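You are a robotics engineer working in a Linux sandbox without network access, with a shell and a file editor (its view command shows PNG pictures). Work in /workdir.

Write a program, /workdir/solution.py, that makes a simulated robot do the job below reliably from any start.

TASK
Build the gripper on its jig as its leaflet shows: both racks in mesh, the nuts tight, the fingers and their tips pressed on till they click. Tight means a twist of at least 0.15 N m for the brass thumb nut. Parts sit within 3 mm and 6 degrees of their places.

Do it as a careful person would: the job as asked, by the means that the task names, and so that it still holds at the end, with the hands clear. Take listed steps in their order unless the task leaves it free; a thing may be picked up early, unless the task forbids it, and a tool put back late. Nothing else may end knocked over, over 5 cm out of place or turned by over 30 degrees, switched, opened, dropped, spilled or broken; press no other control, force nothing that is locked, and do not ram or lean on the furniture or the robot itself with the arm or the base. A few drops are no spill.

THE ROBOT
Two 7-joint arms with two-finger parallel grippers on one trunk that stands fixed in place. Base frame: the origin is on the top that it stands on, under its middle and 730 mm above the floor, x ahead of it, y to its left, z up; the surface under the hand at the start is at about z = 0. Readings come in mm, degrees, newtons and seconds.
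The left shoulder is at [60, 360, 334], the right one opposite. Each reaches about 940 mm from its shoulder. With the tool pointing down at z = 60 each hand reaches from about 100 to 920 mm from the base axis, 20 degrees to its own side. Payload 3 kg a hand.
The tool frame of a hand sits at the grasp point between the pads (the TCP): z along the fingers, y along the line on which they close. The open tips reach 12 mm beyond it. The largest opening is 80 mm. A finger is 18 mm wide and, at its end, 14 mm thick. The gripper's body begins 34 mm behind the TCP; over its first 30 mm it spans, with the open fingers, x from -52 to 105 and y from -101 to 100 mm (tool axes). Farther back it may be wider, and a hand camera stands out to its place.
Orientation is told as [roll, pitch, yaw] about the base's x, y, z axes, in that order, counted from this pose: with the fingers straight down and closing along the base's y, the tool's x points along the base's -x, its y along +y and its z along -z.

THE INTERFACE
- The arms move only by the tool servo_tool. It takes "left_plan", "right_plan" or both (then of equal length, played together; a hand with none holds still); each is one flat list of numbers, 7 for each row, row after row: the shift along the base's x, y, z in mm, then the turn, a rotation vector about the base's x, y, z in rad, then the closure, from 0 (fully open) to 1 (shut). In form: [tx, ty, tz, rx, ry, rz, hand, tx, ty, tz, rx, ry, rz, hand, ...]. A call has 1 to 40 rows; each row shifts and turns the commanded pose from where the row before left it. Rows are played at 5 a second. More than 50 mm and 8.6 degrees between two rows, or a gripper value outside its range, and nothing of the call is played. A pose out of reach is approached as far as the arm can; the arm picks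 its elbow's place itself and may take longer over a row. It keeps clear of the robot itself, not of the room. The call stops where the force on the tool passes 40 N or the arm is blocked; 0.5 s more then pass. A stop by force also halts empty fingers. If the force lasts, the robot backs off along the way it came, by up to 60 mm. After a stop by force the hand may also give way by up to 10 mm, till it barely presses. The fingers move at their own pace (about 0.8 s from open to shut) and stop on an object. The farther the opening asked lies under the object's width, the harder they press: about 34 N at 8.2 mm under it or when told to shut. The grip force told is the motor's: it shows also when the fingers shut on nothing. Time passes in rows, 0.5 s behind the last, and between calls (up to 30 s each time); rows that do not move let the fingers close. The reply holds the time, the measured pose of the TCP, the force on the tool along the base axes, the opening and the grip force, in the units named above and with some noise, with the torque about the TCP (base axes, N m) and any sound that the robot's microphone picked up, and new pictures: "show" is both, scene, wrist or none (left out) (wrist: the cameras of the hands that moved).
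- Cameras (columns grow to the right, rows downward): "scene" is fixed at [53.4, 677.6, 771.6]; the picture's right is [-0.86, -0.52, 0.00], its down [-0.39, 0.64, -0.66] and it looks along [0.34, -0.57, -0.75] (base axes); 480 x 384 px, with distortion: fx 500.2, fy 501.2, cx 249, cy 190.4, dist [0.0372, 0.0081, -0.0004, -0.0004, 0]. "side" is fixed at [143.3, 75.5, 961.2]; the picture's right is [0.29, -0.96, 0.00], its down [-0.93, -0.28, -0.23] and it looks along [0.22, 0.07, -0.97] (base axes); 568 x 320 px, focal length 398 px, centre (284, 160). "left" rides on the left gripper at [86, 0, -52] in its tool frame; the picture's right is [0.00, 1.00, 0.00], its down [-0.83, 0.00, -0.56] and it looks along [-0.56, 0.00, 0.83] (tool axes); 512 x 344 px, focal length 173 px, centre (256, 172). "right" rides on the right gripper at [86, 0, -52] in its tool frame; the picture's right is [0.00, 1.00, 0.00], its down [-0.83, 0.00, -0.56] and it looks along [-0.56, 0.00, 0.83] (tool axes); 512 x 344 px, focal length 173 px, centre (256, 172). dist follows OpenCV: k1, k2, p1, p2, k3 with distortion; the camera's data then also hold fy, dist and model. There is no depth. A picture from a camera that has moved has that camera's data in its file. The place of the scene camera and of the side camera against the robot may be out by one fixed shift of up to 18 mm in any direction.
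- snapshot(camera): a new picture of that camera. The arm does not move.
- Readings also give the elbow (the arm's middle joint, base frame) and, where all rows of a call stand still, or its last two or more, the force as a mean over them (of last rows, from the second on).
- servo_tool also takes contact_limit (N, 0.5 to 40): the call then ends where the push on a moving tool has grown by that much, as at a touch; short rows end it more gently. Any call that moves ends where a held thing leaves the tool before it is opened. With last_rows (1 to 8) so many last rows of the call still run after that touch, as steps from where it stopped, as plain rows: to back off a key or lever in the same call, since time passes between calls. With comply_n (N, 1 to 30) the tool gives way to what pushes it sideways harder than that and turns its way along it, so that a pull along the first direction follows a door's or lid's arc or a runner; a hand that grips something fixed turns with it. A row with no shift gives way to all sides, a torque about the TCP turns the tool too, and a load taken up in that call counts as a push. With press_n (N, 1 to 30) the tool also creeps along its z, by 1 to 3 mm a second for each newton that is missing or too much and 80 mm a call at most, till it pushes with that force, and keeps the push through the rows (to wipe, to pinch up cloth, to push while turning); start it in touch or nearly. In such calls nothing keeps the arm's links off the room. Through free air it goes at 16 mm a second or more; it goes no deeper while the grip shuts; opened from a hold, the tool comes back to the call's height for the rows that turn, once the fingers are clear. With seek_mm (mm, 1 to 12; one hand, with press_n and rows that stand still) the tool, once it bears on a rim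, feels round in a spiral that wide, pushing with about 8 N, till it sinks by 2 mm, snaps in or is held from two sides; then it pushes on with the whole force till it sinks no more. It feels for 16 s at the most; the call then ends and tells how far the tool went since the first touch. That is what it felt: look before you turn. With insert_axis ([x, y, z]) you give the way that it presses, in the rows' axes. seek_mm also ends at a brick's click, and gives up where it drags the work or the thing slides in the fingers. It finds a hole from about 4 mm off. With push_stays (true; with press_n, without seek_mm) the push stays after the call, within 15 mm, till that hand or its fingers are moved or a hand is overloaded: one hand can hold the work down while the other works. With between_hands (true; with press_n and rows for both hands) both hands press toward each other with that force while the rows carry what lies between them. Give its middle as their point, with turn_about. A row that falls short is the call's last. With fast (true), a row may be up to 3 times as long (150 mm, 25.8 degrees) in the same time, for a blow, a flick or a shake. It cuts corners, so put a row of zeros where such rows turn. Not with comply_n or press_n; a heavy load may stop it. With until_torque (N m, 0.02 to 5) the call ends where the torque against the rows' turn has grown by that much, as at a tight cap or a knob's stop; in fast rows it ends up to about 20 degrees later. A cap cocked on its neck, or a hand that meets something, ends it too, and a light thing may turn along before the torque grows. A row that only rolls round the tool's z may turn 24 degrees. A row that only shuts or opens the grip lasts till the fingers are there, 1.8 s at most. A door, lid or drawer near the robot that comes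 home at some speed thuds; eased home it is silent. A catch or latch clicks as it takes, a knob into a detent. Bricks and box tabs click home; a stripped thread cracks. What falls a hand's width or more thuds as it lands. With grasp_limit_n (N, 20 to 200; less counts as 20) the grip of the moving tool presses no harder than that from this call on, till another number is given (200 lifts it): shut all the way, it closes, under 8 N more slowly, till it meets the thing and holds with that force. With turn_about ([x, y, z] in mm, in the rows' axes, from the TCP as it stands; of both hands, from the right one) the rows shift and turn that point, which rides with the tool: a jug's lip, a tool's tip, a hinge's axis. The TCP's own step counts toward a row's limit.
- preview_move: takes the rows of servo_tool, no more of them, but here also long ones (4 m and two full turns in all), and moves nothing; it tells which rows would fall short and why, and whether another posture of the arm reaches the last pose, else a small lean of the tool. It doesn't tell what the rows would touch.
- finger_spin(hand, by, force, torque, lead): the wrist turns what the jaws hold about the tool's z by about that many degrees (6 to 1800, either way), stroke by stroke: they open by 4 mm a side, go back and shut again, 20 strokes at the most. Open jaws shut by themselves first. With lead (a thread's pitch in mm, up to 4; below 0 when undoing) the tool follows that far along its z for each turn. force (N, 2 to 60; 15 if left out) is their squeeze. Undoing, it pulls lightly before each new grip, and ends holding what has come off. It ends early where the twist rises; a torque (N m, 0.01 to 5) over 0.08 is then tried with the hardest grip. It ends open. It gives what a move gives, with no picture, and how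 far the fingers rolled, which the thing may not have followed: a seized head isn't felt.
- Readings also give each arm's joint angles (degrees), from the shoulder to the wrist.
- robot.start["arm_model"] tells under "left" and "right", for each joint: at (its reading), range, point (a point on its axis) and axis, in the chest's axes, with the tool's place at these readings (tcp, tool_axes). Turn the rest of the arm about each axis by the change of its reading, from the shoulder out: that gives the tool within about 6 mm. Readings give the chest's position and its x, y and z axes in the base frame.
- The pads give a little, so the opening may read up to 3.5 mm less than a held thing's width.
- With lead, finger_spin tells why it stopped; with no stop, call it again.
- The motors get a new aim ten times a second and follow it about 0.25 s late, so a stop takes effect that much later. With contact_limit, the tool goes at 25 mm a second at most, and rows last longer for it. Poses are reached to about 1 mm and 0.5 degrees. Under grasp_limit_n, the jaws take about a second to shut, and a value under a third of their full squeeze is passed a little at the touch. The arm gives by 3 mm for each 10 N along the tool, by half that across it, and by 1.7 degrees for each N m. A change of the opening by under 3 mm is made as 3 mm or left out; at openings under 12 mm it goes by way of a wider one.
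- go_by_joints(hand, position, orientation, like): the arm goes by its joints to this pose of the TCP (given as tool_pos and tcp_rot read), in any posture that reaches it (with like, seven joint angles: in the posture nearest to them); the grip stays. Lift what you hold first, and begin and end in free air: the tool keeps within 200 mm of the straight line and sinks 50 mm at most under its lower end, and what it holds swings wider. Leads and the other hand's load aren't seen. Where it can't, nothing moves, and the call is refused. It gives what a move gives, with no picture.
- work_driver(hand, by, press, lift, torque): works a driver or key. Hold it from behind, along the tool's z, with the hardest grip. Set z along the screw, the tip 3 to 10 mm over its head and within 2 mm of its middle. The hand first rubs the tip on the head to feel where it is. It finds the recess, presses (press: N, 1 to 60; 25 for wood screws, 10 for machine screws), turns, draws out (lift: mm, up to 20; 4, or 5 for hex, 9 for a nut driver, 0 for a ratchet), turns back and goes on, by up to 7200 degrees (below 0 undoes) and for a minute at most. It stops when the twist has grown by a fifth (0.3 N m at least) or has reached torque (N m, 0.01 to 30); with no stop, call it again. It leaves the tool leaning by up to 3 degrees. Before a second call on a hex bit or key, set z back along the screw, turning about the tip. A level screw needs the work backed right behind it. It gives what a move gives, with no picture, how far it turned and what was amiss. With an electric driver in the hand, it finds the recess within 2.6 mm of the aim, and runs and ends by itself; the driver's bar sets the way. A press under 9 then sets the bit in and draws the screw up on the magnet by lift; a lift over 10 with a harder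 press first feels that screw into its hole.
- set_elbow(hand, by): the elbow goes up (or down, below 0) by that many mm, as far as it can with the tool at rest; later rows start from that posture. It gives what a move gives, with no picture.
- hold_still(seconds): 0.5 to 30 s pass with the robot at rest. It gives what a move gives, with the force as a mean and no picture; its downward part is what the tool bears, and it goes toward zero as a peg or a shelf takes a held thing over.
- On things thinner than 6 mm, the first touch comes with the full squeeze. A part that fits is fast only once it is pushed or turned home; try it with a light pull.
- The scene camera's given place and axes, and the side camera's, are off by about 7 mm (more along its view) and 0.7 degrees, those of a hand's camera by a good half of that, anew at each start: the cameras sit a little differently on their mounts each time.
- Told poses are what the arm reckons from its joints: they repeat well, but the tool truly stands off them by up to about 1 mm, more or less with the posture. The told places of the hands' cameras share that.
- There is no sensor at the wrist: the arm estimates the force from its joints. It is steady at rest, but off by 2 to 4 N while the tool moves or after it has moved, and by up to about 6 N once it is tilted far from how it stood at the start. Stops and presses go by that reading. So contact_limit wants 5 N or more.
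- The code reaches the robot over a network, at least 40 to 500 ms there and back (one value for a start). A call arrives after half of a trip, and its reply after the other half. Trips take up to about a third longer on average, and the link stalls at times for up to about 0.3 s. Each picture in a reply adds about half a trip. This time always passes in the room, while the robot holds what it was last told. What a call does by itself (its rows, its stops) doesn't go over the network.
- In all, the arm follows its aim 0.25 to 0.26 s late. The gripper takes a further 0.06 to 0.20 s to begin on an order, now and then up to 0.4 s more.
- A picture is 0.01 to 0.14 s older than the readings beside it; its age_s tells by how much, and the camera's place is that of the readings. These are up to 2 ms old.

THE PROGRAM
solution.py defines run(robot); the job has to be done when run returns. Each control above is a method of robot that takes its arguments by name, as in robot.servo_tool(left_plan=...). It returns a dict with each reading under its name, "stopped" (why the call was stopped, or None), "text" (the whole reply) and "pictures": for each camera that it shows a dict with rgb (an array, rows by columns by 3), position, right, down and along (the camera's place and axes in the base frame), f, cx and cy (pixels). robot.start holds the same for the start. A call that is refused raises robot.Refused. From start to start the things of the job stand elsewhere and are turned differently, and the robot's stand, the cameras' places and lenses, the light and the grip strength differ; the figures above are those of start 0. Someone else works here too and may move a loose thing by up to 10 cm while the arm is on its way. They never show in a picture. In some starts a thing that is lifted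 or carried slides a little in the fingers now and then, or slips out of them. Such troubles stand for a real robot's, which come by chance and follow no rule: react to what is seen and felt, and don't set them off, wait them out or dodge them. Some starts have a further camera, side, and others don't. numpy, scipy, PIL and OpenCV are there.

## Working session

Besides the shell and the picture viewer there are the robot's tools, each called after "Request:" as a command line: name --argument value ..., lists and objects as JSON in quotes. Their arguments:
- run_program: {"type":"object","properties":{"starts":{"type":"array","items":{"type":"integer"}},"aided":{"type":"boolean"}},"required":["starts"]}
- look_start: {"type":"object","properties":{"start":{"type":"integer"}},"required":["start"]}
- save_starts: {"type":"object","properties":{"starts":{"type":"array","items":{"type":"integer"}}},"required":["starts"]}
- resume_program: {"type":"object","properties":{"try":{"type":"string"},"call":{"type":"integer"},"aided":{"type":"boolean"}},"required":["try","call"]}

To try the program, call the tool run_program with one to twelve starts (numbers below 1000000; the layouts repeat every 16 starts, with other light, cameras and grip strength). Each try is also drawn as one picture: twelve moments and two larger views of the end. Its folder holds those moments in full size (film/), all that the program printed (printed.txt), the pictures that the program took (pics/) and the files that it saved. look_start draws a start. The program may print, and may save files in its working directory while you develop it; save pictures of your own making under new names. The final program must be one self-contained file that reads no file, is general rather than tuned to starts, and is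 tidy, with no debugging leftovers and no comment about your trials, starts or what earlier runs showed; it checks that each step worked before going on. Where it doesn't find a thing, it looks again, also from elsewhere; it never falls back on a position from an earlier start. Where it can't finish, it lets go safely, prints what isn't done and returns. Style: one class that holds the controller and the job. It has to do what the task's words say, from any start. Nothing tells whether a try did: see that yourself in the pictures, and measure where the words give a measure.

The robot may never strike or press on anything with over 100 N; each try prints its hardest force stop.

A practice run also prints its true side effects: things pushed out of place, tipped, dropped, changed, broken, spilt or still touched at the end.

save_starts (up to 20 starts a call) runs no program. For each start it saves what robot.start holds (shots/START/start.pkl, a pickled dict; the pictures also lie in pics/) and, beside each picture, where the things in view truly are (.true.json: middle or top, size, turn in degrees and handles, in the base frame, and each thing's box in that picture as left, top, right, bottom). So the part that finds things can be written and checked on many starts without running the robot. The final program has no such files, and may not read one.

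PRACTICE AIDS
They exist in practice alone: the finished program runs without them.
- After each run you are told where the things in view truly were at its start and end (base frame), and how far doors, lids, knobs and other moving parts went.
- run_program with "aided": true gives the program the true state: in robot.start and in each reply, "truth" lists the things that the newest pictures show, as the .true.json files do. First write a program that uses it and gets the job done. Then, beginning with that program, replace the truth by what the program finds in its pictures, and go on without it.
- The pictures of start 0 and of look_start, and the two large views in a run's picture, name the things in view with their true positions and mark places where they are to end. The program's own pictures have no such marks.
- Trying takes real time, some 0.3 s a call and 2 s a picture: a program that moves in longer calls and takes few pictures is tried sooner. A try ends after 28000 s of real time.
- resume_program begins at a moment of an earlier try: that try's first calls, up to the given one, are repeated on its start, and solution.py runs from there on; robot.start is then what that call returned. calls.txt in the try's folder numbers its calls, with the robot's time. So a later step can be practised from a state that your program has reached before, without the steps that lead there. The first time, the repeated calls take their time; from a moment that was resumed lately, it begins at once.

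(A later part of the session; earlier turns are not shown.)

Request:
run_program --starts '[68,72,73,74,75,76,77,78,79,80]' --aided true

```text
start 68: the program ran to its end; ended at 2212 s after 1348 calls; force stops 0; side effects: none; picture: runs/038_start68/film.png
truly, at the start (base frame, mm): gear motor middle [385.0, 220.0, 32.0], turned 108.0 degrees; motor housing middle [236.0, 236.0, 18.0], turned -170.0 degrees; rack guide middle [109.0, 181.0, 7.0], turned -76.0 degrees; brass pinion middle [309.0, 244.0, 12.0], turned 149.0 degrees; slotted cover middle [432.0, -95.0, 15.0], turned -90.0 degrees; toothed rack middle [331.0, 337.0, 16.0], turned 176.0 degrees; toothed rack middle [442.0, 178.0, 16.0], turned 70.0 degrees; brass thumb nut middle [206.0, -162.0, 8.0], turned 157.0 degrees; gripper finger middle [226.0, 133.0, 6.0], turned -145.0 degrees; rubber fingertip middle [352.0, -182.0, 8.0], turned -32.0 degrees; brass thumb nut middle [434.0, -182.0, 8.0], turned 24.0 degrees; gripper finger middle [181.0, 11.0, 6.0], turned -139.0 degrees; rubber fingertip middle [217.0, -53.0, 8.0], turned 142.0 degrees; gripper leaflet middle [596.0, 75.0, 133.0], turned -90.0 degrees
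truly, at the end (base frame, mm): gear motor middle [346.0, 75.0, 52.0], turned 103.0 degrees; motor housing middle [346.0, 74.0, 44.0], turned -90.0 degrees; rack guide middle [347.0, 75.0, 68.0], turned -90.0 degrees; brass pinion middle [346.0, 75.0, 77.0], turned -127.0 degrees; slotted cover middle [346.0, 74.0, 78.0], turned -90.0 degrees; toothed rack middle [360.0, 60.0, 81.0], turned 90.0 degrees; toothed rack middle [333.0, 90.0, 81.0], turned -90.0 degrees; brass thumb nut middle [314.0, 75.0, 89.0], turned 60.0 degrees; gripper finger middle [343.0, 111.0, 116.0], turned -90.0 degrees; rubber fingertip middle [350.0, 106.0, 142.0], turned 90.0 degrees; brass thumb nut middle [380.0, 75.0, 89.0], turned 151.0 degrees; gripper finger middle [350.0, 39.0, 115.0], turned 91.0 degrees; rubber fingertip middle [342.0, 44.0, 141.0], turned -90.0 degrees; turntable base middle [357.0, -595.0, 48.0], turned -90.0 degrees; turntable leaflet middle [596.0, -595.0, 133.0], turned -90.0 degrees; drum wheel middle [372.0, -400.0, 11.0], turned -90.0 degrees
Trying again: the nut wasn't gripped well.
Trying again: a nut is not where it was.
Trying again: the nut can't be taken as it seems to lie.
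Trying again: the finger slipped out of the fingers.
Trying again: a finger is not where it was.
Trying again: the finger slipped out of the fingers.
Trying again: a finger is not where it was.
Trying again: the finger slipped out of the fingers.
The gripper is built.

start 72: the program ran to its end; ended at 1679 s after 1133 calls; force stops 1, the hardest at 59 N; side effects: none; picture: runs/038_start72/film.png
truly, at the start (base frame, mm): gear motor middle [393.0, -43.0, 32.0], turned 19.0 degrees; motor housing middle [461.0, 331.0, 18.0], turned 77.0 degrees; rack guide middle [343.0, 311.0, 7.0], turned -101.0 degrees; brass pinion middle [197.0, 284.0, 12.0], turned -131.0 degrees; slotted cover middle [482.0, -45.0, 15.0], turned -90.0 degrees; toothed rack middle [298.0, 425.0, 16.0], turned -49.0 degrees; toothed rack middle [316.0, 151.0, 16.0], turned -39.0 degrees; brass thumb nut middle [505.0, 120.0, 8.0], turned -95.0 degrees; gripper finger middle [425.0, -159.0, 6.0], turned -73.0 degrees; rubber fingertip middle [124.0, -95.0, 8.0], turned 67.0 degrees; brass thumb nut middle [135.0, 44.0, 8.0], turned 136.0 degrees; gripper finger middle [310.0, -4.0, 6.0], turned 7.0 degrees; rubber fingertip middle [403.0, 24.0, 8.0], turned 172.0 degrees; gripper leaflet middle [638.0, 139.0, 133.0], turned -91.0 degrees; idler wheel middle [487.0, -280.0, 6.0], turned -90.0 degrees; motor bridge middle [367.0, -265.0, 5.0], turned -90.0 degrees
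truly, at the end (base frame, mm): gear motor middle [397.0, 126.0, 52.0], turned 81.0 degrees; motor housing middle [396.0, 126.0, 44.0], turned 90.0 degrees; rack guide middle [396.0, 125.0, 68.0], turned -90.0 degrees; brass pinion middle [397.0, 125.0, 77.0], turned 58.0 degrees; slotted cover middle [396.0, 125.0, 78.0], turned 90.0 degrees; toothed rack middle [409.0, 110.0, 81.0], turned 90.0 degrees; toothed rack middle [383.0, 140.0, 81.0], turned -90.0 degrees; brass thumb nut middle [364.0, 125.0, 89.0], turned 170.0 degrees; gripper finger middle [393.0, 160.0, 115.0], turned -89.0 degrees; rubber fingertip middle [392.0, 94.0, 141.0], turned -90.0 degrees; brass thumb nut middle [430.0, 125.0, 89.0], turned -51.0 degrees; gripper finger middle [399.0, 90.0, 115.0], turned 89.0 degrees; rubber fingertip middle [401.0, 156.0, 141.0], turned 90.0 degrees; turntable base middle [407.0, -545.0, 48.0], turned -90.0 degrees; black knurled nut middle [257.0, -540.0, 8.0], turned -90.0 degrees; drive roller middle [257.0, -485.0, 7.0], turned -90.0 degrees
truly, parts that move: top grey drawer unit drawer slides from 0 (shut) to 455 (open) mm: 0 at the start, 0 to 0 on the way, 0 at the end
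Trying again: the arm was stopped on its way.
The gripper is built.

start 73: the program ran to its end; ended at 2180 s after 1264 calls; force stops 0; side effects: none; picture: runs/038_start73/film.png
truly, at the start (base frame, mm): gear motor middle [300.0, 270.0, 32.0], turned 98.0 degrees; motor housing middle [447.0, 582.0, 18.0], turned -2.0 degrees; rack guide middle [131.0, 489.0, 7.0], turned 114.0 degrees; brass pinion middle [511.0, 322.0, 12.0], turned 20.0 degrees; slotted cover middle [409.0, 110.0, 3.0], turned -67.0 degrees; toothed rack middle [451.0, 451.0, 16.0], turned -153.0 degrees; toothed rack middle [239.0, 130.0, 16.0], turned -154.0 degrees; brass thumb nut middle [212.0, 309.0, 8.0], turned -53.0 degrees; gripper finger middle [266.0, 511.0, 6.0], turned 71.0 degrees; rubber fingertip middle [354.0, 488.0, 8.0], turned 100.0 degrees; brass thumb nut middle [230.0, 351.0, 8.0], turned -165.0 degrees; gripper finger middle [303.0, 410.0, 6.0], turned 73.0 degrees; rubber fingertip middle [418.0, 213.0, 8.0], turned 25.0 degrees; idler wheel middle [487.0, -80.0, 6.0], turned -90.0 degrees; gripper leaflet middle [644.0, 300.0, 133.0], turned -92.0 degrees; can motor middle [507.0, -160.0, 20.0], turned -90.0 degrees
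truly, at the end (base frame, mm): gear motor middle [397.0, 325.0, 52.0], turned 88.0 degrees; motor housing middle [396.0, 324.0, 44.0], turned -90.0 degrees; rack guide middle [397.0, 325.0, 68.0], turned -89.0 degrees; brass pinion middle [397.0, 324.0, 77.0], turned 30.0 degrees; slotted cover middle [396.0, 325.0, 78.0], turned -89.0 degrees; toothed rack middle [383.0, 338.0, 81.0], turned -89.0 degrees; toothed rack middle [410.0, 310.0, 81.0], turned 91.0 degrees; brass thumb nut middle [364.0, 325.0, 89.0], turned -34.0 degrees; gripper finger middle [391.0, 358.0, 116.0], turned -90.0 degrees; rubber fingertip middle [397.0, 354.0, 142.0], turned 90.0 degrees; brass thumb nut middle [430.0, 325.0, 89.0], turned -23.0 degrees; gripper finger middle [401.0, 289.0, 115.0], turned 91.0 degrees; rubber fingertip middle [393.0, 294.0, 141.0], turned -90.0 degrees; ball post middle [343.0, -530.0, 30.0], turned -90.0 degrees; marker peg middle [291.0, -530.0, 28.0], turned -90.0 degrees; ball post middle [343.0, -580.0, 30.0], turned -90.0 degrees
truly, parts that move: top grey drawer unit drawer slides from 0 (shut) to 455 (open) mm: 0 at the start, 0 to 0 on the way, 0 at the end
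Trying again: a finger is not where it was.
Trying again: the finger can't be taken as it seems to lie.
Trying again: the tip lies otherwise than thought.
The gripper is built.

start 74: the program ran to its end; ended at 2440 s after 1325 calls; force stops 0; side effects: none; picture: runs/038_start74/film.png
truly, at the start (base frame, mm): gear motor middle [176.0, 268.0, 32.0], turned 98.0 degrees; motor housing middle [426.0, 300.0, 18.0], turned -152.0 degrees; rack guide middle [274.0, 186.0, 7.0], turned -174.0 degrees; brass pinion middle [362.0, -176.0, 12.0], turned 147.0 degrees; slotted cover middle [400.0, -47.0, 3.0], turned -88.0 degrees; toothed rack middle [400.0, 420.0, 16.0], turned 60.0 degrees; toothed rack middle [276.0, 86.0, 16.0], turned -85.0 degrees; brass thumb nut middle [311.0, 354.0, 8.0], turned 123.0 degrees; gripper finger middle [112.0, 129.0, 6.0], turned -79.0 degrees; rubber fingertip middle [215.0, 60.0, 8.0], turned -10.0 degrees; brass thumb nut middle [162.0, 212.0, 8.0], turned 26.0 degrees; gripper finger middle [426.0, -191.0, 6.0], turned 66.0 degrees; rubber fingertip middle [261.0, -48.0, 8.0], turned 86.0 degrees; gripper leaflet middle [644.0, 147.0, 133.0], turned -91.0 degrees; idler wheel middle [487.0, -280.0, 6.0], turned -90.0 degrees; can motor middle [507.0, -360.0, 20.0], turned -90.0 degrees
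truly, at the end (base frame, mm): gear motor middle [397.0, 125.0, 52.0], turned 62.0 degrees; motor housing middle [396.0, 124.0, 43.0], turned 90.0 degrees; rack guide middle [397.0, 125.0, 68.0], turned 91.0 degrees; brass pinion middle [397.0, 125.0, 77.0], turned 174.0 degrees; slotted cover middle [396.0, 125.0, 78.0], turned 91.0 degrees; toothed rack middle [410.0, 111.0, 81.0], turned 91.0 degrees; toothed rack middle [383.0, 139.0, 81.0], turned -89.0 degrees; brass thumb nut middle [364.0, 125.0, 89.0], turned 141.0 degrees; gripper finger middle [391.0, 160.0, 116.0], turned -89.0 degrees; rubber fingertip middle [398.0, 155.0, 142.0], turned 90.0 degrees; brass thumb nut middle [430.0, 125.0, 89.0], turned 131.0 degrees; gripper finger middle [401.0, 90.0, 115.0], turned 91.0 degrees; rubber fingertip middle [393.0, 95.0, 141.0], turned -90.0 degrees; turntable base middle [407.0, -545.0, 48.0], turned -90.0 degrees; black knurled nut middle [257.0, -540.0, 8.0], turned -90.0 degrees; drive roller middle [257.0, -485.0, 7.0], turned -90.0 degrees
truly, parts that move: top grey drawer unit drawer slides from 0 (shut) to 455 (open) mm: 0 at the start, 0 to 0 on the way, 0 at the end
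Trying again: the motor slipped out of the fingers.
Trying again: a motor is not where it was.
Trying again: the cover slipped out of the fingers.
Trying again: the finger slipped out of the fingers.
The gripper is built.

start 75: the program ran to its end; ended at 1840 s after 1223 calls; force stops 0; side effects: none; picture: runs/038_start75/film.png
truly, at the start (base frame, mm): gear motor middle [240.0, 85.0, 32.0], turned -13.0 degrees; motor housing middle [445.0, 362.0, 18.0], turned 97.0 degrees; rack guide middle [333.0, 239.0, 7.0], turned -113.0 degrees; brass pinion middle [441.0, 87.0, 12.0], turned -172.0 degrees; slotted cover middle [432.0, -95.0, 15.0], turned -90.0 degrees; toothed rack middle [167.0, 226.0, 16.0], turned 165.0 degrees; toothed rack middle [148.0, -119.0, 16.0], turned 114.0 degrees; brass thumb nut middle [192.0, 59.0, 8.0], turned 123.0 degrees; gripper finger middle [63.0, -97.0, 6.0], turned -121.0 degrees; rubber fingertip middle [310.0, -36.0, 8.0], turned -38.0 degrees; brass thumb nut middle [231.0, 148.0, 8.0], turned 39.0 degrees; gripper finger middle [89.0, 132.0, 6.0], turned -56.0 degrees; rubber fingertip middle [361.0, -123.0, 8.0], turned -108.0 degrees; gripper leaflet middle [589.0, 85.0, 133.0], turned -89.0 degrees; can motor middle [457.0, -410.0, 20.0], turned -90.0 degrees; idler wheel middle [437.0, -330.0, 6.0], turned -90.0 degrees
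truly, at the end (base frame, mm): gear motor middle [347.0, 75.0, 52.0], turned -142.0 degrees; motor housing middle [347.0, 75.0, 44.0], turned 90.0 degrees; rack guide middle [346.0, 75.0, 68.0], turned -90.0 degrees; brass pinion middle [347.0, 75.0, 77.0], turned -124.0 degrees; slotted cover middle [346.0, 75.0, 78.0], turned 90.0 degrees; toothed rack middle [333.0, 91.0, 81.0], turned -90.0 degrees; toothed rack middle [360.0, 59.0, 81.0], turned 90.0 degrees; brass thumb nut middle [380.0, 75.0, 89.0], turned 70.0 degrees; gripper finger middle [350.0, 39.0, 115.0], turned 90.0 degrees; rubber fingertip middle [342.0, 44.0, 141.0], turned -90.0 degrees; brass thumb nut middle [314.0, 75.0, 89.0], turned -119.0 degrees; gripper finger middle [343.0, 111.0, 115.0], turned -89.0 degrees; rubber fingertip middle [350.0, 107.0, 141.0], turned 90.0 degrees; turntable base middle [357.0, -595.0, 48.0], turned -90.0 degrees; drum wheel middle [372.0, -400.0, 11.0], turned -90.0 degrees; turntable leaflet middle [596.0, -595.0, 133.0], turned -90.0 degrees
Trying again: a finger is not where it was.
Trying again: the fingers met something over the finger.
Trying again: the finger can't be taken as it seems to lie.
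Trying again: the fingers met something over the finger.
The gripper is built.

start 76: the program ran to its end; ended at 1764 s after 1106 calls; force stops 1, the hardest at 46 N; side effects: none; picture: runs/038_start76/film.png
truly, at the start (base frame, mm): gear motor middle [285.0, 163.0, 32.0], turned 157.0 degrees; motor housing middle [419.0, 350.0, 18.0], turned -52.0 degrees; rack guide middle [252.0, 268.0, 7.0], turned 163.0 degrees; brass pinion middle [197.0, 18.0, 12.0], turned -159.0 degrees; slotted cover middle [433.0, -132.0, 15.0], turned -90.0 degrees; toothed rack middle [288.0, -9.0, 16.0], turned -163.0 degrees; toothed rack middle [439.0, 84.0, 16.0], turned 108.0 degrees; brass thumb nut middle [195.0, -94.0, 8.0], turned 1.0 degrees; gripper finger middle [103.0, -90.0, 6.0], turned -172.0 degrees; rubber fingertip middle [134.0, 170.0, 8.0], turned -72.0 degrees; brass thumb nut middle [447.0, 154.0, 8.0], turned -29.0 degrees; gripper finger middle [155.0, 90.0, 6.0], turned -112.0 degrees; rubber fingertip middle [250.0, 40.0, 8.0], turned -174.0 degrees; gripper leaflet middle [590.0, 62.0, 133.0], turned -90.0 degrees; idler wheel middle [437.0, -330.0, 6.0], turned -90.0 degrees
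truly, at the end (base frame, mm): gear motor middle [347.0, 75.0, 52.0], turned -117.0 degrees; motor housing middle [346.0, 74.0, 43.0], turned -90.0 degrees; rack guide middle [346.0, 75.0, 68.0], turned 90.0 degrees; brass pinion middle [347.0, 75.0, 77.0], turned 125.0 degrees; slotted cover middle [347.0, 75.0, 78.0], turned -89.0 degrees; toothed rack middle [334.0, 91.0, 81.0], turned -90.0 degrees; toothed rack middle [360.0, 60.0, 81.0], turned 90.0 degrees; brass thumb nut middle [314.0, 75.0, 89.0], turned 171.0 degrees; gripper finger middle [343.0, 111.0, 115.0], turned -89.0 degrees; rubber fingertip middle [345.0, 44.0, 142.0], turned -90.0 degrees; brass thumb nut middle [380.0, 75.0, 89.0], turned -36.0 degrees; gripper finger middle [352.0, 40.0, 116.0], turned 90.0 degrees; rubber fingertip middle [351.0, 107.0, 141.0], turned 90.0 degrees; turntable base middle [357.0, -595.0, 48.0], turned -90.0 degrees; turntable leaflet middle [596.0, -595.0, 133.0], turned -90.0 degrees; drum wheel middle [372.0, -400.0, 11.0], turned -90.0 degrees
truly, parts that move: top grey drawer unit drawer slides from 0 (shut) to 455 (open) mm: 0 at the start, 0 to 0 on the way, 0 at the end
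Trying again: the housing slipped out of the fingers.
Trying again: a finger is not where it was.
Trying again: the arm was stopped on its way.
Trying again: the tip has slid in the fingers.
The gripper is built.

start 77: the program ran to its end; ended at 3299 s after 2416 calls; force stops 1, the hardest at 48 N; side effects: none; picture: runs/038_start77/film.png
truly, at the start (base frame, mm): gear motor middle [568.0, 496.0, 32.0], turned -167.0 degrees; motor housing middle [486.0, 458.0, 18.0], turned 73.0 degrees; rack guide middle [287.0, 336.0, 7.0], turned 31.0 degrees; brass pinion middle [194.0, 234.0, 12.0], turned 133.0 degrees; slotted cover middle [402.0, 33.0, 3.0], turned -72.0 degrees; toothed rack middle [452.0, 354.0, 16.0], turned 95.0 degrees; toothed rack middle [210.0, 113.0, 16.0], turned 68.0 degrees; brass thumb nut middle [490.0, 185.0, 8.0], turned 95.0 degrees; gripper finger middle [306.0, -35.0, 6.0], turned -101.0 degrees; rubber fingertip middle [288.0, 240.0, 8.0], turned 14.0 degrees; brass thumb nut middle [216.0, 47.0, 8.0], turned -12.0 degrees; gripper finger middle [293.0, 161.0, 6.0], turned -28.0 degrees; rubber fingertip middle [136.0, 65.0, 8.0], turned 58.0 degrees; gripper leaflet middle [646.0, 225.0, 133.0], turned -90.0 degrees; idler wheel middle [487.0, -180.0, 6.0], turned -90.0 degrees
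truly, at the end (base frame, mm): 
Trying again: a pinion is not where it was.
Trying again: the pinion can't be taken as it seems to lie.
Trying again: the arm was stopped on its way.
Trying again: the tip slipped out of the fingers.
Trying again: no tip was found.
Trying again: no tip was found.
Trying again: no tip was found.
Trying again: no tip was found.
Trying again: no tip was found.
Trying again: no tip was found.
Trying again: no tip was found.
Trying again: no tip was found.
Trying again: no tip was found.
Trying again: no tip was found.
Trying again: no tip was found.
Trying again: no tip was found.
Trying again: no tip was found.
Trying again: no tip was found.
Trying again: no tip was found.
Trying again: no tip was found.
Not done: the racks may have slid from their places.

start 78: the program ran to its end; ended at 1569 s after 1059 calls; force stops 0; side effects: none; picture: runs/038_start78/film.png
truly, at the start (base frame, mm): gear motor middle [489.0, 117.0, 32.0], turned 174.0 degrees; motor housing middle [467.0, 249.0, 18.0], turned -113.0 degrees; rack guide middle [202.0, 278.0, 7.0], turned -152.0 degrees; brass pinion middle [341.0, 261.0, 12.0], turned -5.0 degrees; slotted cover middle [482.0, -45.0, 15.0], turned -90.0 degrees; toothed rack middle [309.0, 420.0, 16.0], turned 93.0 degrees; toothed rack middle [375.0, -3.0, 16.0], turned 13.0 degrees; brass thumb nut middle [365.0, 347.0, 8.0], turned 53.0 degrees; gripper finger middle [124.0, 59.0, 6.0], turned -104.0 degrees; rubber fingertip middle [187.0, 114.0, 8.0], turned 138.0 degrees; brass thumb nut middle [315.0, 116.0, 8.0], turned 5.0 degrees; gripper finger middle [286.0, -17.0, 6.0], turned -57.0 degrees; rubber fingertip middle [293.0, 59.0, 8.0], turned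 -18.0 degrees; gripper leaflet middle [646.0, 125.0, 133.0], turned -90.0 degrees; idler wheel middle [487.0, -280.0, 6.0], turned -90.0 degrees; can motor middle [507.0, -360.0, 20.0], turned -90.0 degrees
truly, at the end (base frame, mm): gear motor middle [396.0, 125.0, 52.0], turned -179.0 degrees; motor housing middle [396.0, 125.0, 44.0], turned -89.0 degrees; rack guide middle [396.0, 125.0, 68.0], turned -90.0 degrees; brass pinion middle [396.0, 125.0, 77.0], turned 62.0 degrees; slotted cover middle [396.0, 126.0, 78.0], turned -90.0 degrees; toothed rack middle [409.0, 111.0, 81.0], turned 91.0 degrees; toothed rack middle [383.0, 140.0, 81.0], turned -90.0 degrees; brass thumb nut middle [430.0, 125.0, 89.0], turned -24.0 degrees; gripper finger middle [400.0, 90.0, 116.0], turned 90.0 degrees; rubber fingertip middle [393.0, 95.0, 141.0], turned -90.0 degrees; brass thumb nut middle [364.0, 125.0, 89.0], turned -63.0 degrees; gripper finger middle [393.0, 161.0, 115.0], turned -90.0 degrees; rubber fingertip middle [401.0, 156.0, 141.0], turned -90.0 degrees; turntable base middle [407.0, -545.0, 48.0], turned -90.0 degrees; black knurled nut middle [257.0, -540.0, 8.0], turned -90.0 degrees; drive roller middle [257.0, -485.0, 7.0], turned -90.0 degrees
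truly, parts that move: top grey drawer unit drawer slides from 0 (shut) to 455 (open) mm: 0 at the start, 0 to 0 on the way, 0 at the end
Trying again: the tip slipped out of the fingers.
The gripper is built.

start 79: the program ran to its end; ended at 2134 s after 1088 calls; force stops 0; side effects: none; picture: runs/038_start79/film.png
truly, at the start (base frame, mm): gear motor middle [257.0, 70.0, 32.0], turned -174.0 degrees; motor housing middle [475.0, 407.0, 18.0], turned 135.0 degrees; rack guide middle [310.0, 421.0, 7.0], turned 64.0 degrees; brass pinion middle [268.0, 243.0, 12.0], turned -4.0 degrees; slotted cover middle [482.0, 5.0, 15.0], turned -90.0 degrees; toothed rack middle [347.0, 315.0, 16.0], turned -8.0 degrees; toothed rack middle [271.0, 194.0, 16.0], turned 152.0 degrees; brass thumb nut middle [427.0, 280.0, 8.0], turned 136.0 degrees; gripper finger middle [242.0, 127.0, 6.0], turned 161.0 degrees; rubber fingertip middle [147.0, 0.0, 8.0], turned 103.0 degrees; brass thumb nut middle [512.0, 141.0, 8.0], turned 163.0 degrees; gripper finger middle [361.0, 21.0, 6.0], turned 107.0 degrees; rubber fingertip middle [241.0, -16.0, 8.0], turned -19.0 degrees; gripper leaflet middle [646.0, 175.0, 133.0], turned -90.0 degrees; idler wheel middle [487.0, -230.0, 6.0], turned -90.0 degrees
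truly, at the end (base frame, mm): gear motor middle [234.0, 12.0, 12.0], turned -171.0 degrees; motor housing middle [475.0, 407.0, 18.0], turned 135.0 degrees; rack guide middle [310.0, 421.0, 7.0], turned 64.0 degrees; brass pinion middle [268.0, 243.0, 12.0], turned -4.0 degrees; slotted cover middle [482.0, 5.0, 15.0], turned -90.0 degrees; toothed rack middle [347.0, 315.0, 16.0], turned -8.0 degrees; toothed rack middle [271.0, 194.0, 16.0], turned 152.0 degrees; brass thumb nut middle [427.0, 280.0, 8.0], turned 136.0 degrees; gripper finger middle [242.0, 127.0, 6.0], turned 161.0 degrees; rubber fingertip middle [147.0, 0.0, 8.0], turned 103.0 degrees; brass thumb nut middle [512.0, 141.0, 8.0], turned 163.0 degrees; gripper finger middle [361.0, 21.0, 6.0], turned 107.0 degrees; rubber fingertip middle [224.0, -17.0, 8.0], turned 10.0 degrees; turntable base middle [407.0, -495.0, 48.0], turned -90.0 degrees; black knurled nut middle [257.0, -545.0, 8.0], turned -90.0 degrees; black knurled nut middle [257.0, -490.0, 8.0], turned -90.0 degrees
Trying again: the motor slipped out of the fingers.
Trying again: no motor was found.
Trying again: no motor was found.
Trying again: no motor was found.
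Trying again: no motor was found.
Trying again: no motor was found.
Trying again: no motor was found.
Trying again: no motor was found.
Trying again: no motor was found.
Trying again: no motor was found.
Trying again: no motor was found.
Trying again: no motor was found.
Trying again: no motor was found.
Trying again: no motor was found.
Trying again: no motor was found.
Trying again: no motor was found.
Trying again: no motor was found.
Trying again: no motor was found.
Trying again: no motor was found.
Trying again: no motor was found.
Trying again: no motor was found.
Trying again: no motor was found.
Trying again: no motor was found.
Trying again: no motor was found.
Not done: the motor isn't fitted; the housing isn't fitted; the guide isn't fitted; the pinion isn't fitted; the first rack isn't fitted; the second rack isn't fitted; the cover isn't fitted; the first nut isn't fitted; the second nut isn't fitted; the first finger isn't fitted; the second finger isn't fitted; the first tip isn't fitted; the second tip isn't fitted.

start 80: the program ran to its end; ended at 2390 s after 1449 calls; force stops 1, the hardest at 40 N; side effects: none; picture: runs/038_start80/film.png
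truly, at the start (base frame, mm): gear motor middle [509.0, 129.0, 32.0], turned 24.0 degrees; motor housing middle [273.0, 350.0, 18.0], turned -82.0 degrees; rack guide middle [162.0, 117.0, 7.0], turned -133.0 degrees; brass pinion middle [270.0, 248.0, 12.0], turned -47.0 degrees; slotted cover middle [482.0, 5.0, 15.0], turned -90.0 degrees; toothed rack middle [516.0, 220.0, 16.0], turned -78.0 degrees; toothed rack middle [373.0, 314.0, 16.0], turned -1.0 degrees; brass thumb nut middle [362.0, -5.0, 8.0], turned 179.0 degrees; gripper finger middle [297.0, 68.0, 6.0], turned 14.0 degrees; rubber fingertip middle [370.0, -58.0, 8.0], turned -63.0 degrees; brass thumb nut middle [314.0, -14.0, 8.0], turned 165.0 degrees; gripper finger middle [399.0, 55.0, 6.0], turned -86.0 degrees; rubber fingertip middle [300.0, 161.0, 8.0], turned -19.0 degrees; gripper leaflet middle [646.0, 175.0, 133.0], turned -90.0 degrees; idler wheel middle [487.0, -230.0, 6.0], turned -90.0 degrees; motor bridge middle [367.0, -215.0, 5.0], turned -90.0 degrees
truly, at the end (base frame, mm): gear motor middle [397.0, 175.0, 52.0], turned 15.0 degrees; motor housing middle [398.0, 174.0, 44.0], turned 90.0 degrees; rack guide middle [397.0, 175.0, 68.0], turned 90.0 degrees; brass pinion middle [397.0, 175.0, 77.0], turned 90.0 degrees; slotted cover middle [397.0, 174.0, 78.0], turned -90.0 degrees; toothed rack middle [384.0, 190.0, 81.0], turned -90.0 degrees; toothed rack middle [410.0, 160.0, 81.0], turned 90.0 degrees; brass thumb nut middle [362.0, -5.0, 8.0], turned 179.0 degrees; gripper finger middle [297.0, 68.0, 6.0], turned 14.0 degrees; rubber fingertip middle [370.0, -58.0, 8.0], turned -63.0 degrees; brass thumb nut middle [364.0, 175.0, 95.0], turned -62.0 degrees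; gripper finger middle [399.0, 55.0, 6.0], turned -86.0 degrees; rubber fingertip middle [300.0, 161.0, 8.0], turned -19.0 degrees; turntable base middle [407.0, -495.0, 48.0], turned -90.0 degrees; black knurled nut middle [257.0, -490.0, 8.0], turned -90.0 degrees; black knurled nut middle [257.0, -545.0, 8.0], turned -90.0 degrees
Trying again: the fingers met something over the nut.
Trying again: the arm was stopped on its way.
Trying again: the nut slipped out of the fingers.
Trying again: the nut slipped out of the fingers.
Trying again: the nut slipped out of the fingers.
Trying again: the nut slipped out of the fingers.
Trying again: the nut slipped out of the fingers.
Trying again: the nut slipped out of the fingers.
Trying again: the nut slipped out of the fingers.
Trying again: the nut slipped out of the fingers.
Trying again: the nut slipped out of the fingers.
Trying again: the nut slipped out of the fingers.
Trying again: the nut slipped out of the fingers.
Trying again: the nut slipped out of the fingers.
Trying again: the nut slipped out of the fingers.
Trying again: the nut slipped out of the fingers.
Trying again: the nut slipped out of the fingers.
Trying again: the nut slipped out of the fingers.
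Trying again: the nut slipped out of the fingers.
Trying again: the nut slipped out of the fingers.
Trying again: the nut slipped out of the fingers.
Trying again: the nut slipped out of the fingers.
Trying again: the nut slipped out of the fingers.
Trying again: the nut slipped out of the fingers.
Not done: the first nut isn't fitted; the second nut isn't fitted; the first finger isn't fitted; the second finger isn't fitted; the first tip isn't fitted; the second tip isn't fitted.
```

```bash
cd /workdir; grep -v preview runs/038_start80/log.txt | grep -m1 -B12 -A14 "met something" | cut -c1-170; echo; grep -v preview runs/038_start79/log.txt | head -16 | cut -c1-150; echo; grep -v preview runs/038_start77/log.txt | grep -m1 -B8 -A14 "arm was stopped" | cut -c1-150; tail -n 24 runs/038_start77/log.txt | cut -c1-200 | grep -v "^    sink\|held"
```

```text
    push (8,) at [-1.4  0.4  1.5 -0.1 -0.4  0.1]
  assembly [ 0.1  0.1  0.7  0.4  0.  -0. ] 0.77
  confirm True v73 [-0.3 -0.1  0.  -0.   0.   0.3] 0.84 est-true [-0.6  1.3 -1.5] yaw 90.3/-90.0 tilt 0.5/0
DONE cover #370 t=566.9 cpu=38
  refit nut v75 [ 0.5 -0.9 -0.2 -0.   0.   0. ] 0.92 est-true [ 0.   1.4 -1.1] yaw 15.0/165.0 tilt 0.0/0
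  take True 1  lean 0.0 w 19.0 spot [] #385
  held v77 [-0.2  0.6 -0.2 -0.1  0.   0.1] 0.71 0.26 est-true [-0.7  0.2 -1.2] yaw -135.0/-15.0 tilt 0.5/1
  assembly [ 0.1 -0.5  1.   0.3 -0.2 -0.1] 0.41
    sink (14.5, 3) False at [-0.4  1.  14.7 -0.2 -0.   0.1]
  held v78 [-0.1  0.4 -0.1 -0.1  0.   0.1] 0.74 0.32 est-true [-1.1  0.9 -1.4] yaw -135.0/-15.0 tilt 0.6/1
  assembly [ 0.3 -0.5  0.8  0.2 -0.3 -0.2] 0.41
    sink (6.5, 1.2) True at [-0.1 -0.3  7.2  0.  -0.   0.1]
PRINT Trying again: the fingers met something over the nut. v78 agreed 0.41
  refit nut v80 [-0.4  0.1 -0.8  0.  -0.   0. ] 0.79 est-true [-0.6  1.  -1.3] yaw 173.1/-67.0 tilt 0.6/0
   #421 z 111.2 F [-1.8, -2.2, 0.3] w 18.5 | stopped in row 5: the force on the tool passed its limit at 40 N (the readings are from after the stop)
PRINT Trying again: the arm was stopped on its way. v80 agreed 0.79
   #422 z 140.8 F [-1.9, -1.0, 0.2] w 0.0 | stopped in row 4: the held thing left the tool
  lose nut [363. 175. 141.] from jig [-34.  -1.]
  rest tumbled nut [363. 176.  85.] [0. 0. 1.] 0.9
  rest on assembly, missing [] v89
find_again missing [] v89 #450
  refit nut v91 [-0.1  0.2 -0.1  0.  -0.  -0. ] 0.81 est-true [-0.6  1.1 -1.7] yaw 111.3/-67.0 tilt 0.5/0
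   #465 z 122.6 F [-1.0, -0.7, 0.0] w 0.0 | stopped in row 5: the held thing left the tool
  lose nut [364. 177. 123.] from jig [-33.   1.]
PRINT Trying again: the nut slipped out of the fingers. v91 agreed 0.81
  rest tumbled nut [363. 176.  85.] [-0.  0.  1.] 0.87
  rest on assembly, missing [] v100

calibrate left [-3.2 -4.  -1.3 -0.3 -0.   0.2] jig [396.4 175.5  -1.8   0.1  -0.    0.2]
survey missing [] #45
calibrate right [ 0.5 -6.1 -3.1  0.2  0.   0.1] jig [395.8 175.2  -1.    0.   -0.    0.1]
  refit motor v21 [ 0.  -0.4 -1.   0.  -0.  -0. ] 0.7 est-true [-1.6  0.  -1.7] yaw -6.0/-174.0 tilt 0.0/0
  take True 1  lean 0.0 w 23.8 spot [] #84
   #86 z 151.7 F [-0.3, 0.8, -0.8] w 0.0 | stopped in row 8: the held thing left the tool
  lose motor [405. 167. 152.] from jig [ 9. -8.]
PRINT Trying again: the motor slipped out of the fingers. v21 agreed 0.7
  rest tumbled motor [395. 269.  20.] [0.4 0.9 0.1] 0.08
  rest on assembly, missing ['motor'] v30
find_again missing ['motor'] v38 #142
  rest tumbled motor [398. 266.  20.] [0.1 1.  0.1] 0.15
  rest on assembly, missing ['motor'] v43
find_again missing ['motor'] v51 #181
PRINT Trying again: no motor was found. v51 agreed 0.32
  rest tumbled motor [397. 265.  20.] [-1.  -0.1  0.1] 0.15

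    sink (3, 2.5) False at [ 0.1  0.7  3.6 -0.2 -0.1 -0. ]
    sink (-3.5, 1.2) True at [ 0.5  0.4  2.3 -0.2 -0.1 -0. ]
   #1332 28 z 127.6 F [0.4, -4.7, 27.4] w 18.0 | heard: snap
    push (28,) at [ 2.1 -1.9  0.2  0.1 -0.7  0. ]
  assembly [ 0.8 -0.6  0.7  0.1 -0.3  0.2] seat [ 0.2  2.2 -0.  -0.2  1.3  0.3] 0.9
  confirm True v119 [-0.2  0.  -0.1 -0.5  0.4  0.2] 0.9 est-true [ 0.8  1.7 -2.7] yaw 90.6/-90.0 tilt 0.4/0
DONE second finger #1335 t=1607.0 cpu=280
   #1343 z 154.3 F [3.9, 2.5, 0.1] w 80.0 | stopped in row 9: the force on the tool passed its limit at 48 N (the readings are from after the stop)
PRINT Trying again: the arm was stopped on its way. v119 agreed 0.9
    shade 6.502243939551084e-05
    shade 0.011660300254999716
    shade 0.0002338641797874779
    shade 0.0007914641079415461
  study tip v124 est-true [0.4 1.8 0.4] yaw -95.1/14.0 tilt 90.0/90
  refit tip v126 [-1.2 -0.6 -0.4  0.  -0.   0.7] 0.75 est-true [-0.8  1.  -0. ] yaw -70.2/14.0 tilt 90.0/90
  take True 1  lean 8.0 w 23.8 spot [array([260., 103.])] #1384
  set_down [270. 102.  48.] #1391
  refit tip v128 [-3.1  0.5 -1.   0.  -0.   0.2] 0.82 est-true [-1.3  0.9 -1.5] yaw 9.5/-180.0 tilt 90.0/90
  take True 1  lean 30.0 w 23.8 spot [] #1407
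  held v130 [ 0.1 -0.5  0.2  0.1 -0.  -0.1] 0.53 0.42 est-true [ 0.2 -0.  -2.1] yaw -89.6/-90.0 tilt 3.7/4
  assembly [ 0.7 -1.2  1.1 -0.6 -0.5 -0.2] seat [ 0.8  0.4 -0.2  0.5  1.1  0. ] 0.6
    sink (22, 3) False at [ 0.4 -1.7 22.2 -0.1  0.1 -0.1]
  held v131 [-0.1  0.1 -0.1 -0.1 -0.   0.1] 0.52 0.4 est-true [ 0.5  0.2 -2.2] yaw -90.2/-90.0 tilt 2.8/3
   #2236 z 165.8 F [1.3, 0.6, -0.1] w 24.6 | heard: pop
  take True 0  lean 26.0 w 24.6 spot [] #2236
  assembly [ 0.3  1.1  1.6  0.2 -0.3 -0.1] seat [-0.5 -0.7  0.1 -0.1 -0.1 -0.1] 0.67
  assembly [ 0.2  1.1  1.7  0.2 -0.3 -0. ] seat [ 0.1 -0.7 -0.   0.   0.1  0.1] 0.7
    push (8,) at [-0.2 -2.   7.   0.  -0.4  0.3]
   #2253 28 z 150.1 F [1.5, 2.8, 25.9] w 24.6 | heard: snap
    push (28,) at [-0.6 -3.8  1.  -0.1 -0.7  0.4]
  assembly [ 0.2  0.9  1.1  0.2 -0.3 -0.2] seat [ 0.3 -2.   0.  -0.  -0.4  0.1] 0.58
  confirm True v381 [ 0.1  0.2  0.2  0.5 -0.3 -0.2] 0.66 est-true [ 5.2 81.4 -2.9] yaw 89.6/-90.0 tilt 1.7/4
DONE second tip #2256 t=3028.5 cpu=390
centre False v383 #2287 [(array([-8.7, -0.3,  0.4, -2.2,  0. , -0.3]), 'est-true [-0.6  0.7 -0.4] yaw 89.9/91.0 tilt 2.4/4'), (array([-10.3,   0.2,   0.2,  -2.2,   0.3,   0.3]), 'est-true [ 0.2  1.  -
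centre False v385 #2306 [(array([-2.6,  0.2,  0.1, -0.5,  0.5, -0.1]), 'est-true [-0.9  6.8 -0.7] yaw 89.9/91.0 tilt 0.9/4'), (array([-0.8, -0.3,  0.3, -2.9,  0.2,  0.4]), 'est-true [-0.3 -8.6 -0.6] y
centre False v387 #2325 [(array([-3.1,  0. ,  0.2, -2.7,  0.3, -0.2]), 'est-true [-1.2  6.4 -0.8] yaw 90.0/91.0 tilt 2.8/4'), (array([-0.9,  0.1,  0.3, -2.2,  0.4,  0.5]), 'est-true [-0.  -8.6 -0.7] y
centre False v389 #2341 [(array([-2.9, -0.2,  0.1, -3.9,  0.1, -0. ]), 'est-true [-1.2  6.4 -0.7] yaw 90.2/91.0 tilt 3.9/4'), (array([-0.8,  0.1,  0.3, -2.2,  0.3,  0.5]), 'est-true [ 0.2 -8.7 -0.5] y
centre False v391 #2360 [(array([-2.7, -0.1,  0.1, -2.4,  0.2, -0.2]), 'est-true [-1.   6.7 -1. ] yaw 89.9/91.0 tilt 2.7/4'), (array([-1.1,  0.2,  0.3, -2.3,  0.4,  0.3]), 'est-true [ 0.2 -8.2 -0.9] y
centre False v393 #2376 [(array([-2.7, -0.5,  0.2, -4.1, -0. , -0.1]), 'est-true [-1.   6.6 -0.7] yaw 90.0/91.0 tilt 4.2/4'), (array([-0.9,  0. ,  0.3, -2.3,  0.4,  0.4]), 'est-true [ 0.1 -8.5 -0.5] y
centre False v395 #2395 [(array([-2.4,  0.1,  0. , -0.1,  0.6, -0.3]), 'est-true [-0.8  7.2 -0.8] yaw 89.8/91.0 tilt 0.6/4'), (array([-1. ,  0.1,  0.2, -2.4,  0.3,  0.3]), 'est-true [-0.1 -8.3 -0.7] y
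centre False v397 #2411 [(array([-2.3,  0. ,  0.1, -0.6,  0.6, -0.2]), 'est-true [-0.6  7.3 -0.8] yaw 89.9/91.0 tilt 1.0/4'), (array([-1. ,  0.2,  0.3, -2.2,  0.4,  0.3]), 'est-true [ 0.2 -8.3 -0.7] y
PRINT Not done: the racks may have slid from their places. v397 agreed 0.57
```

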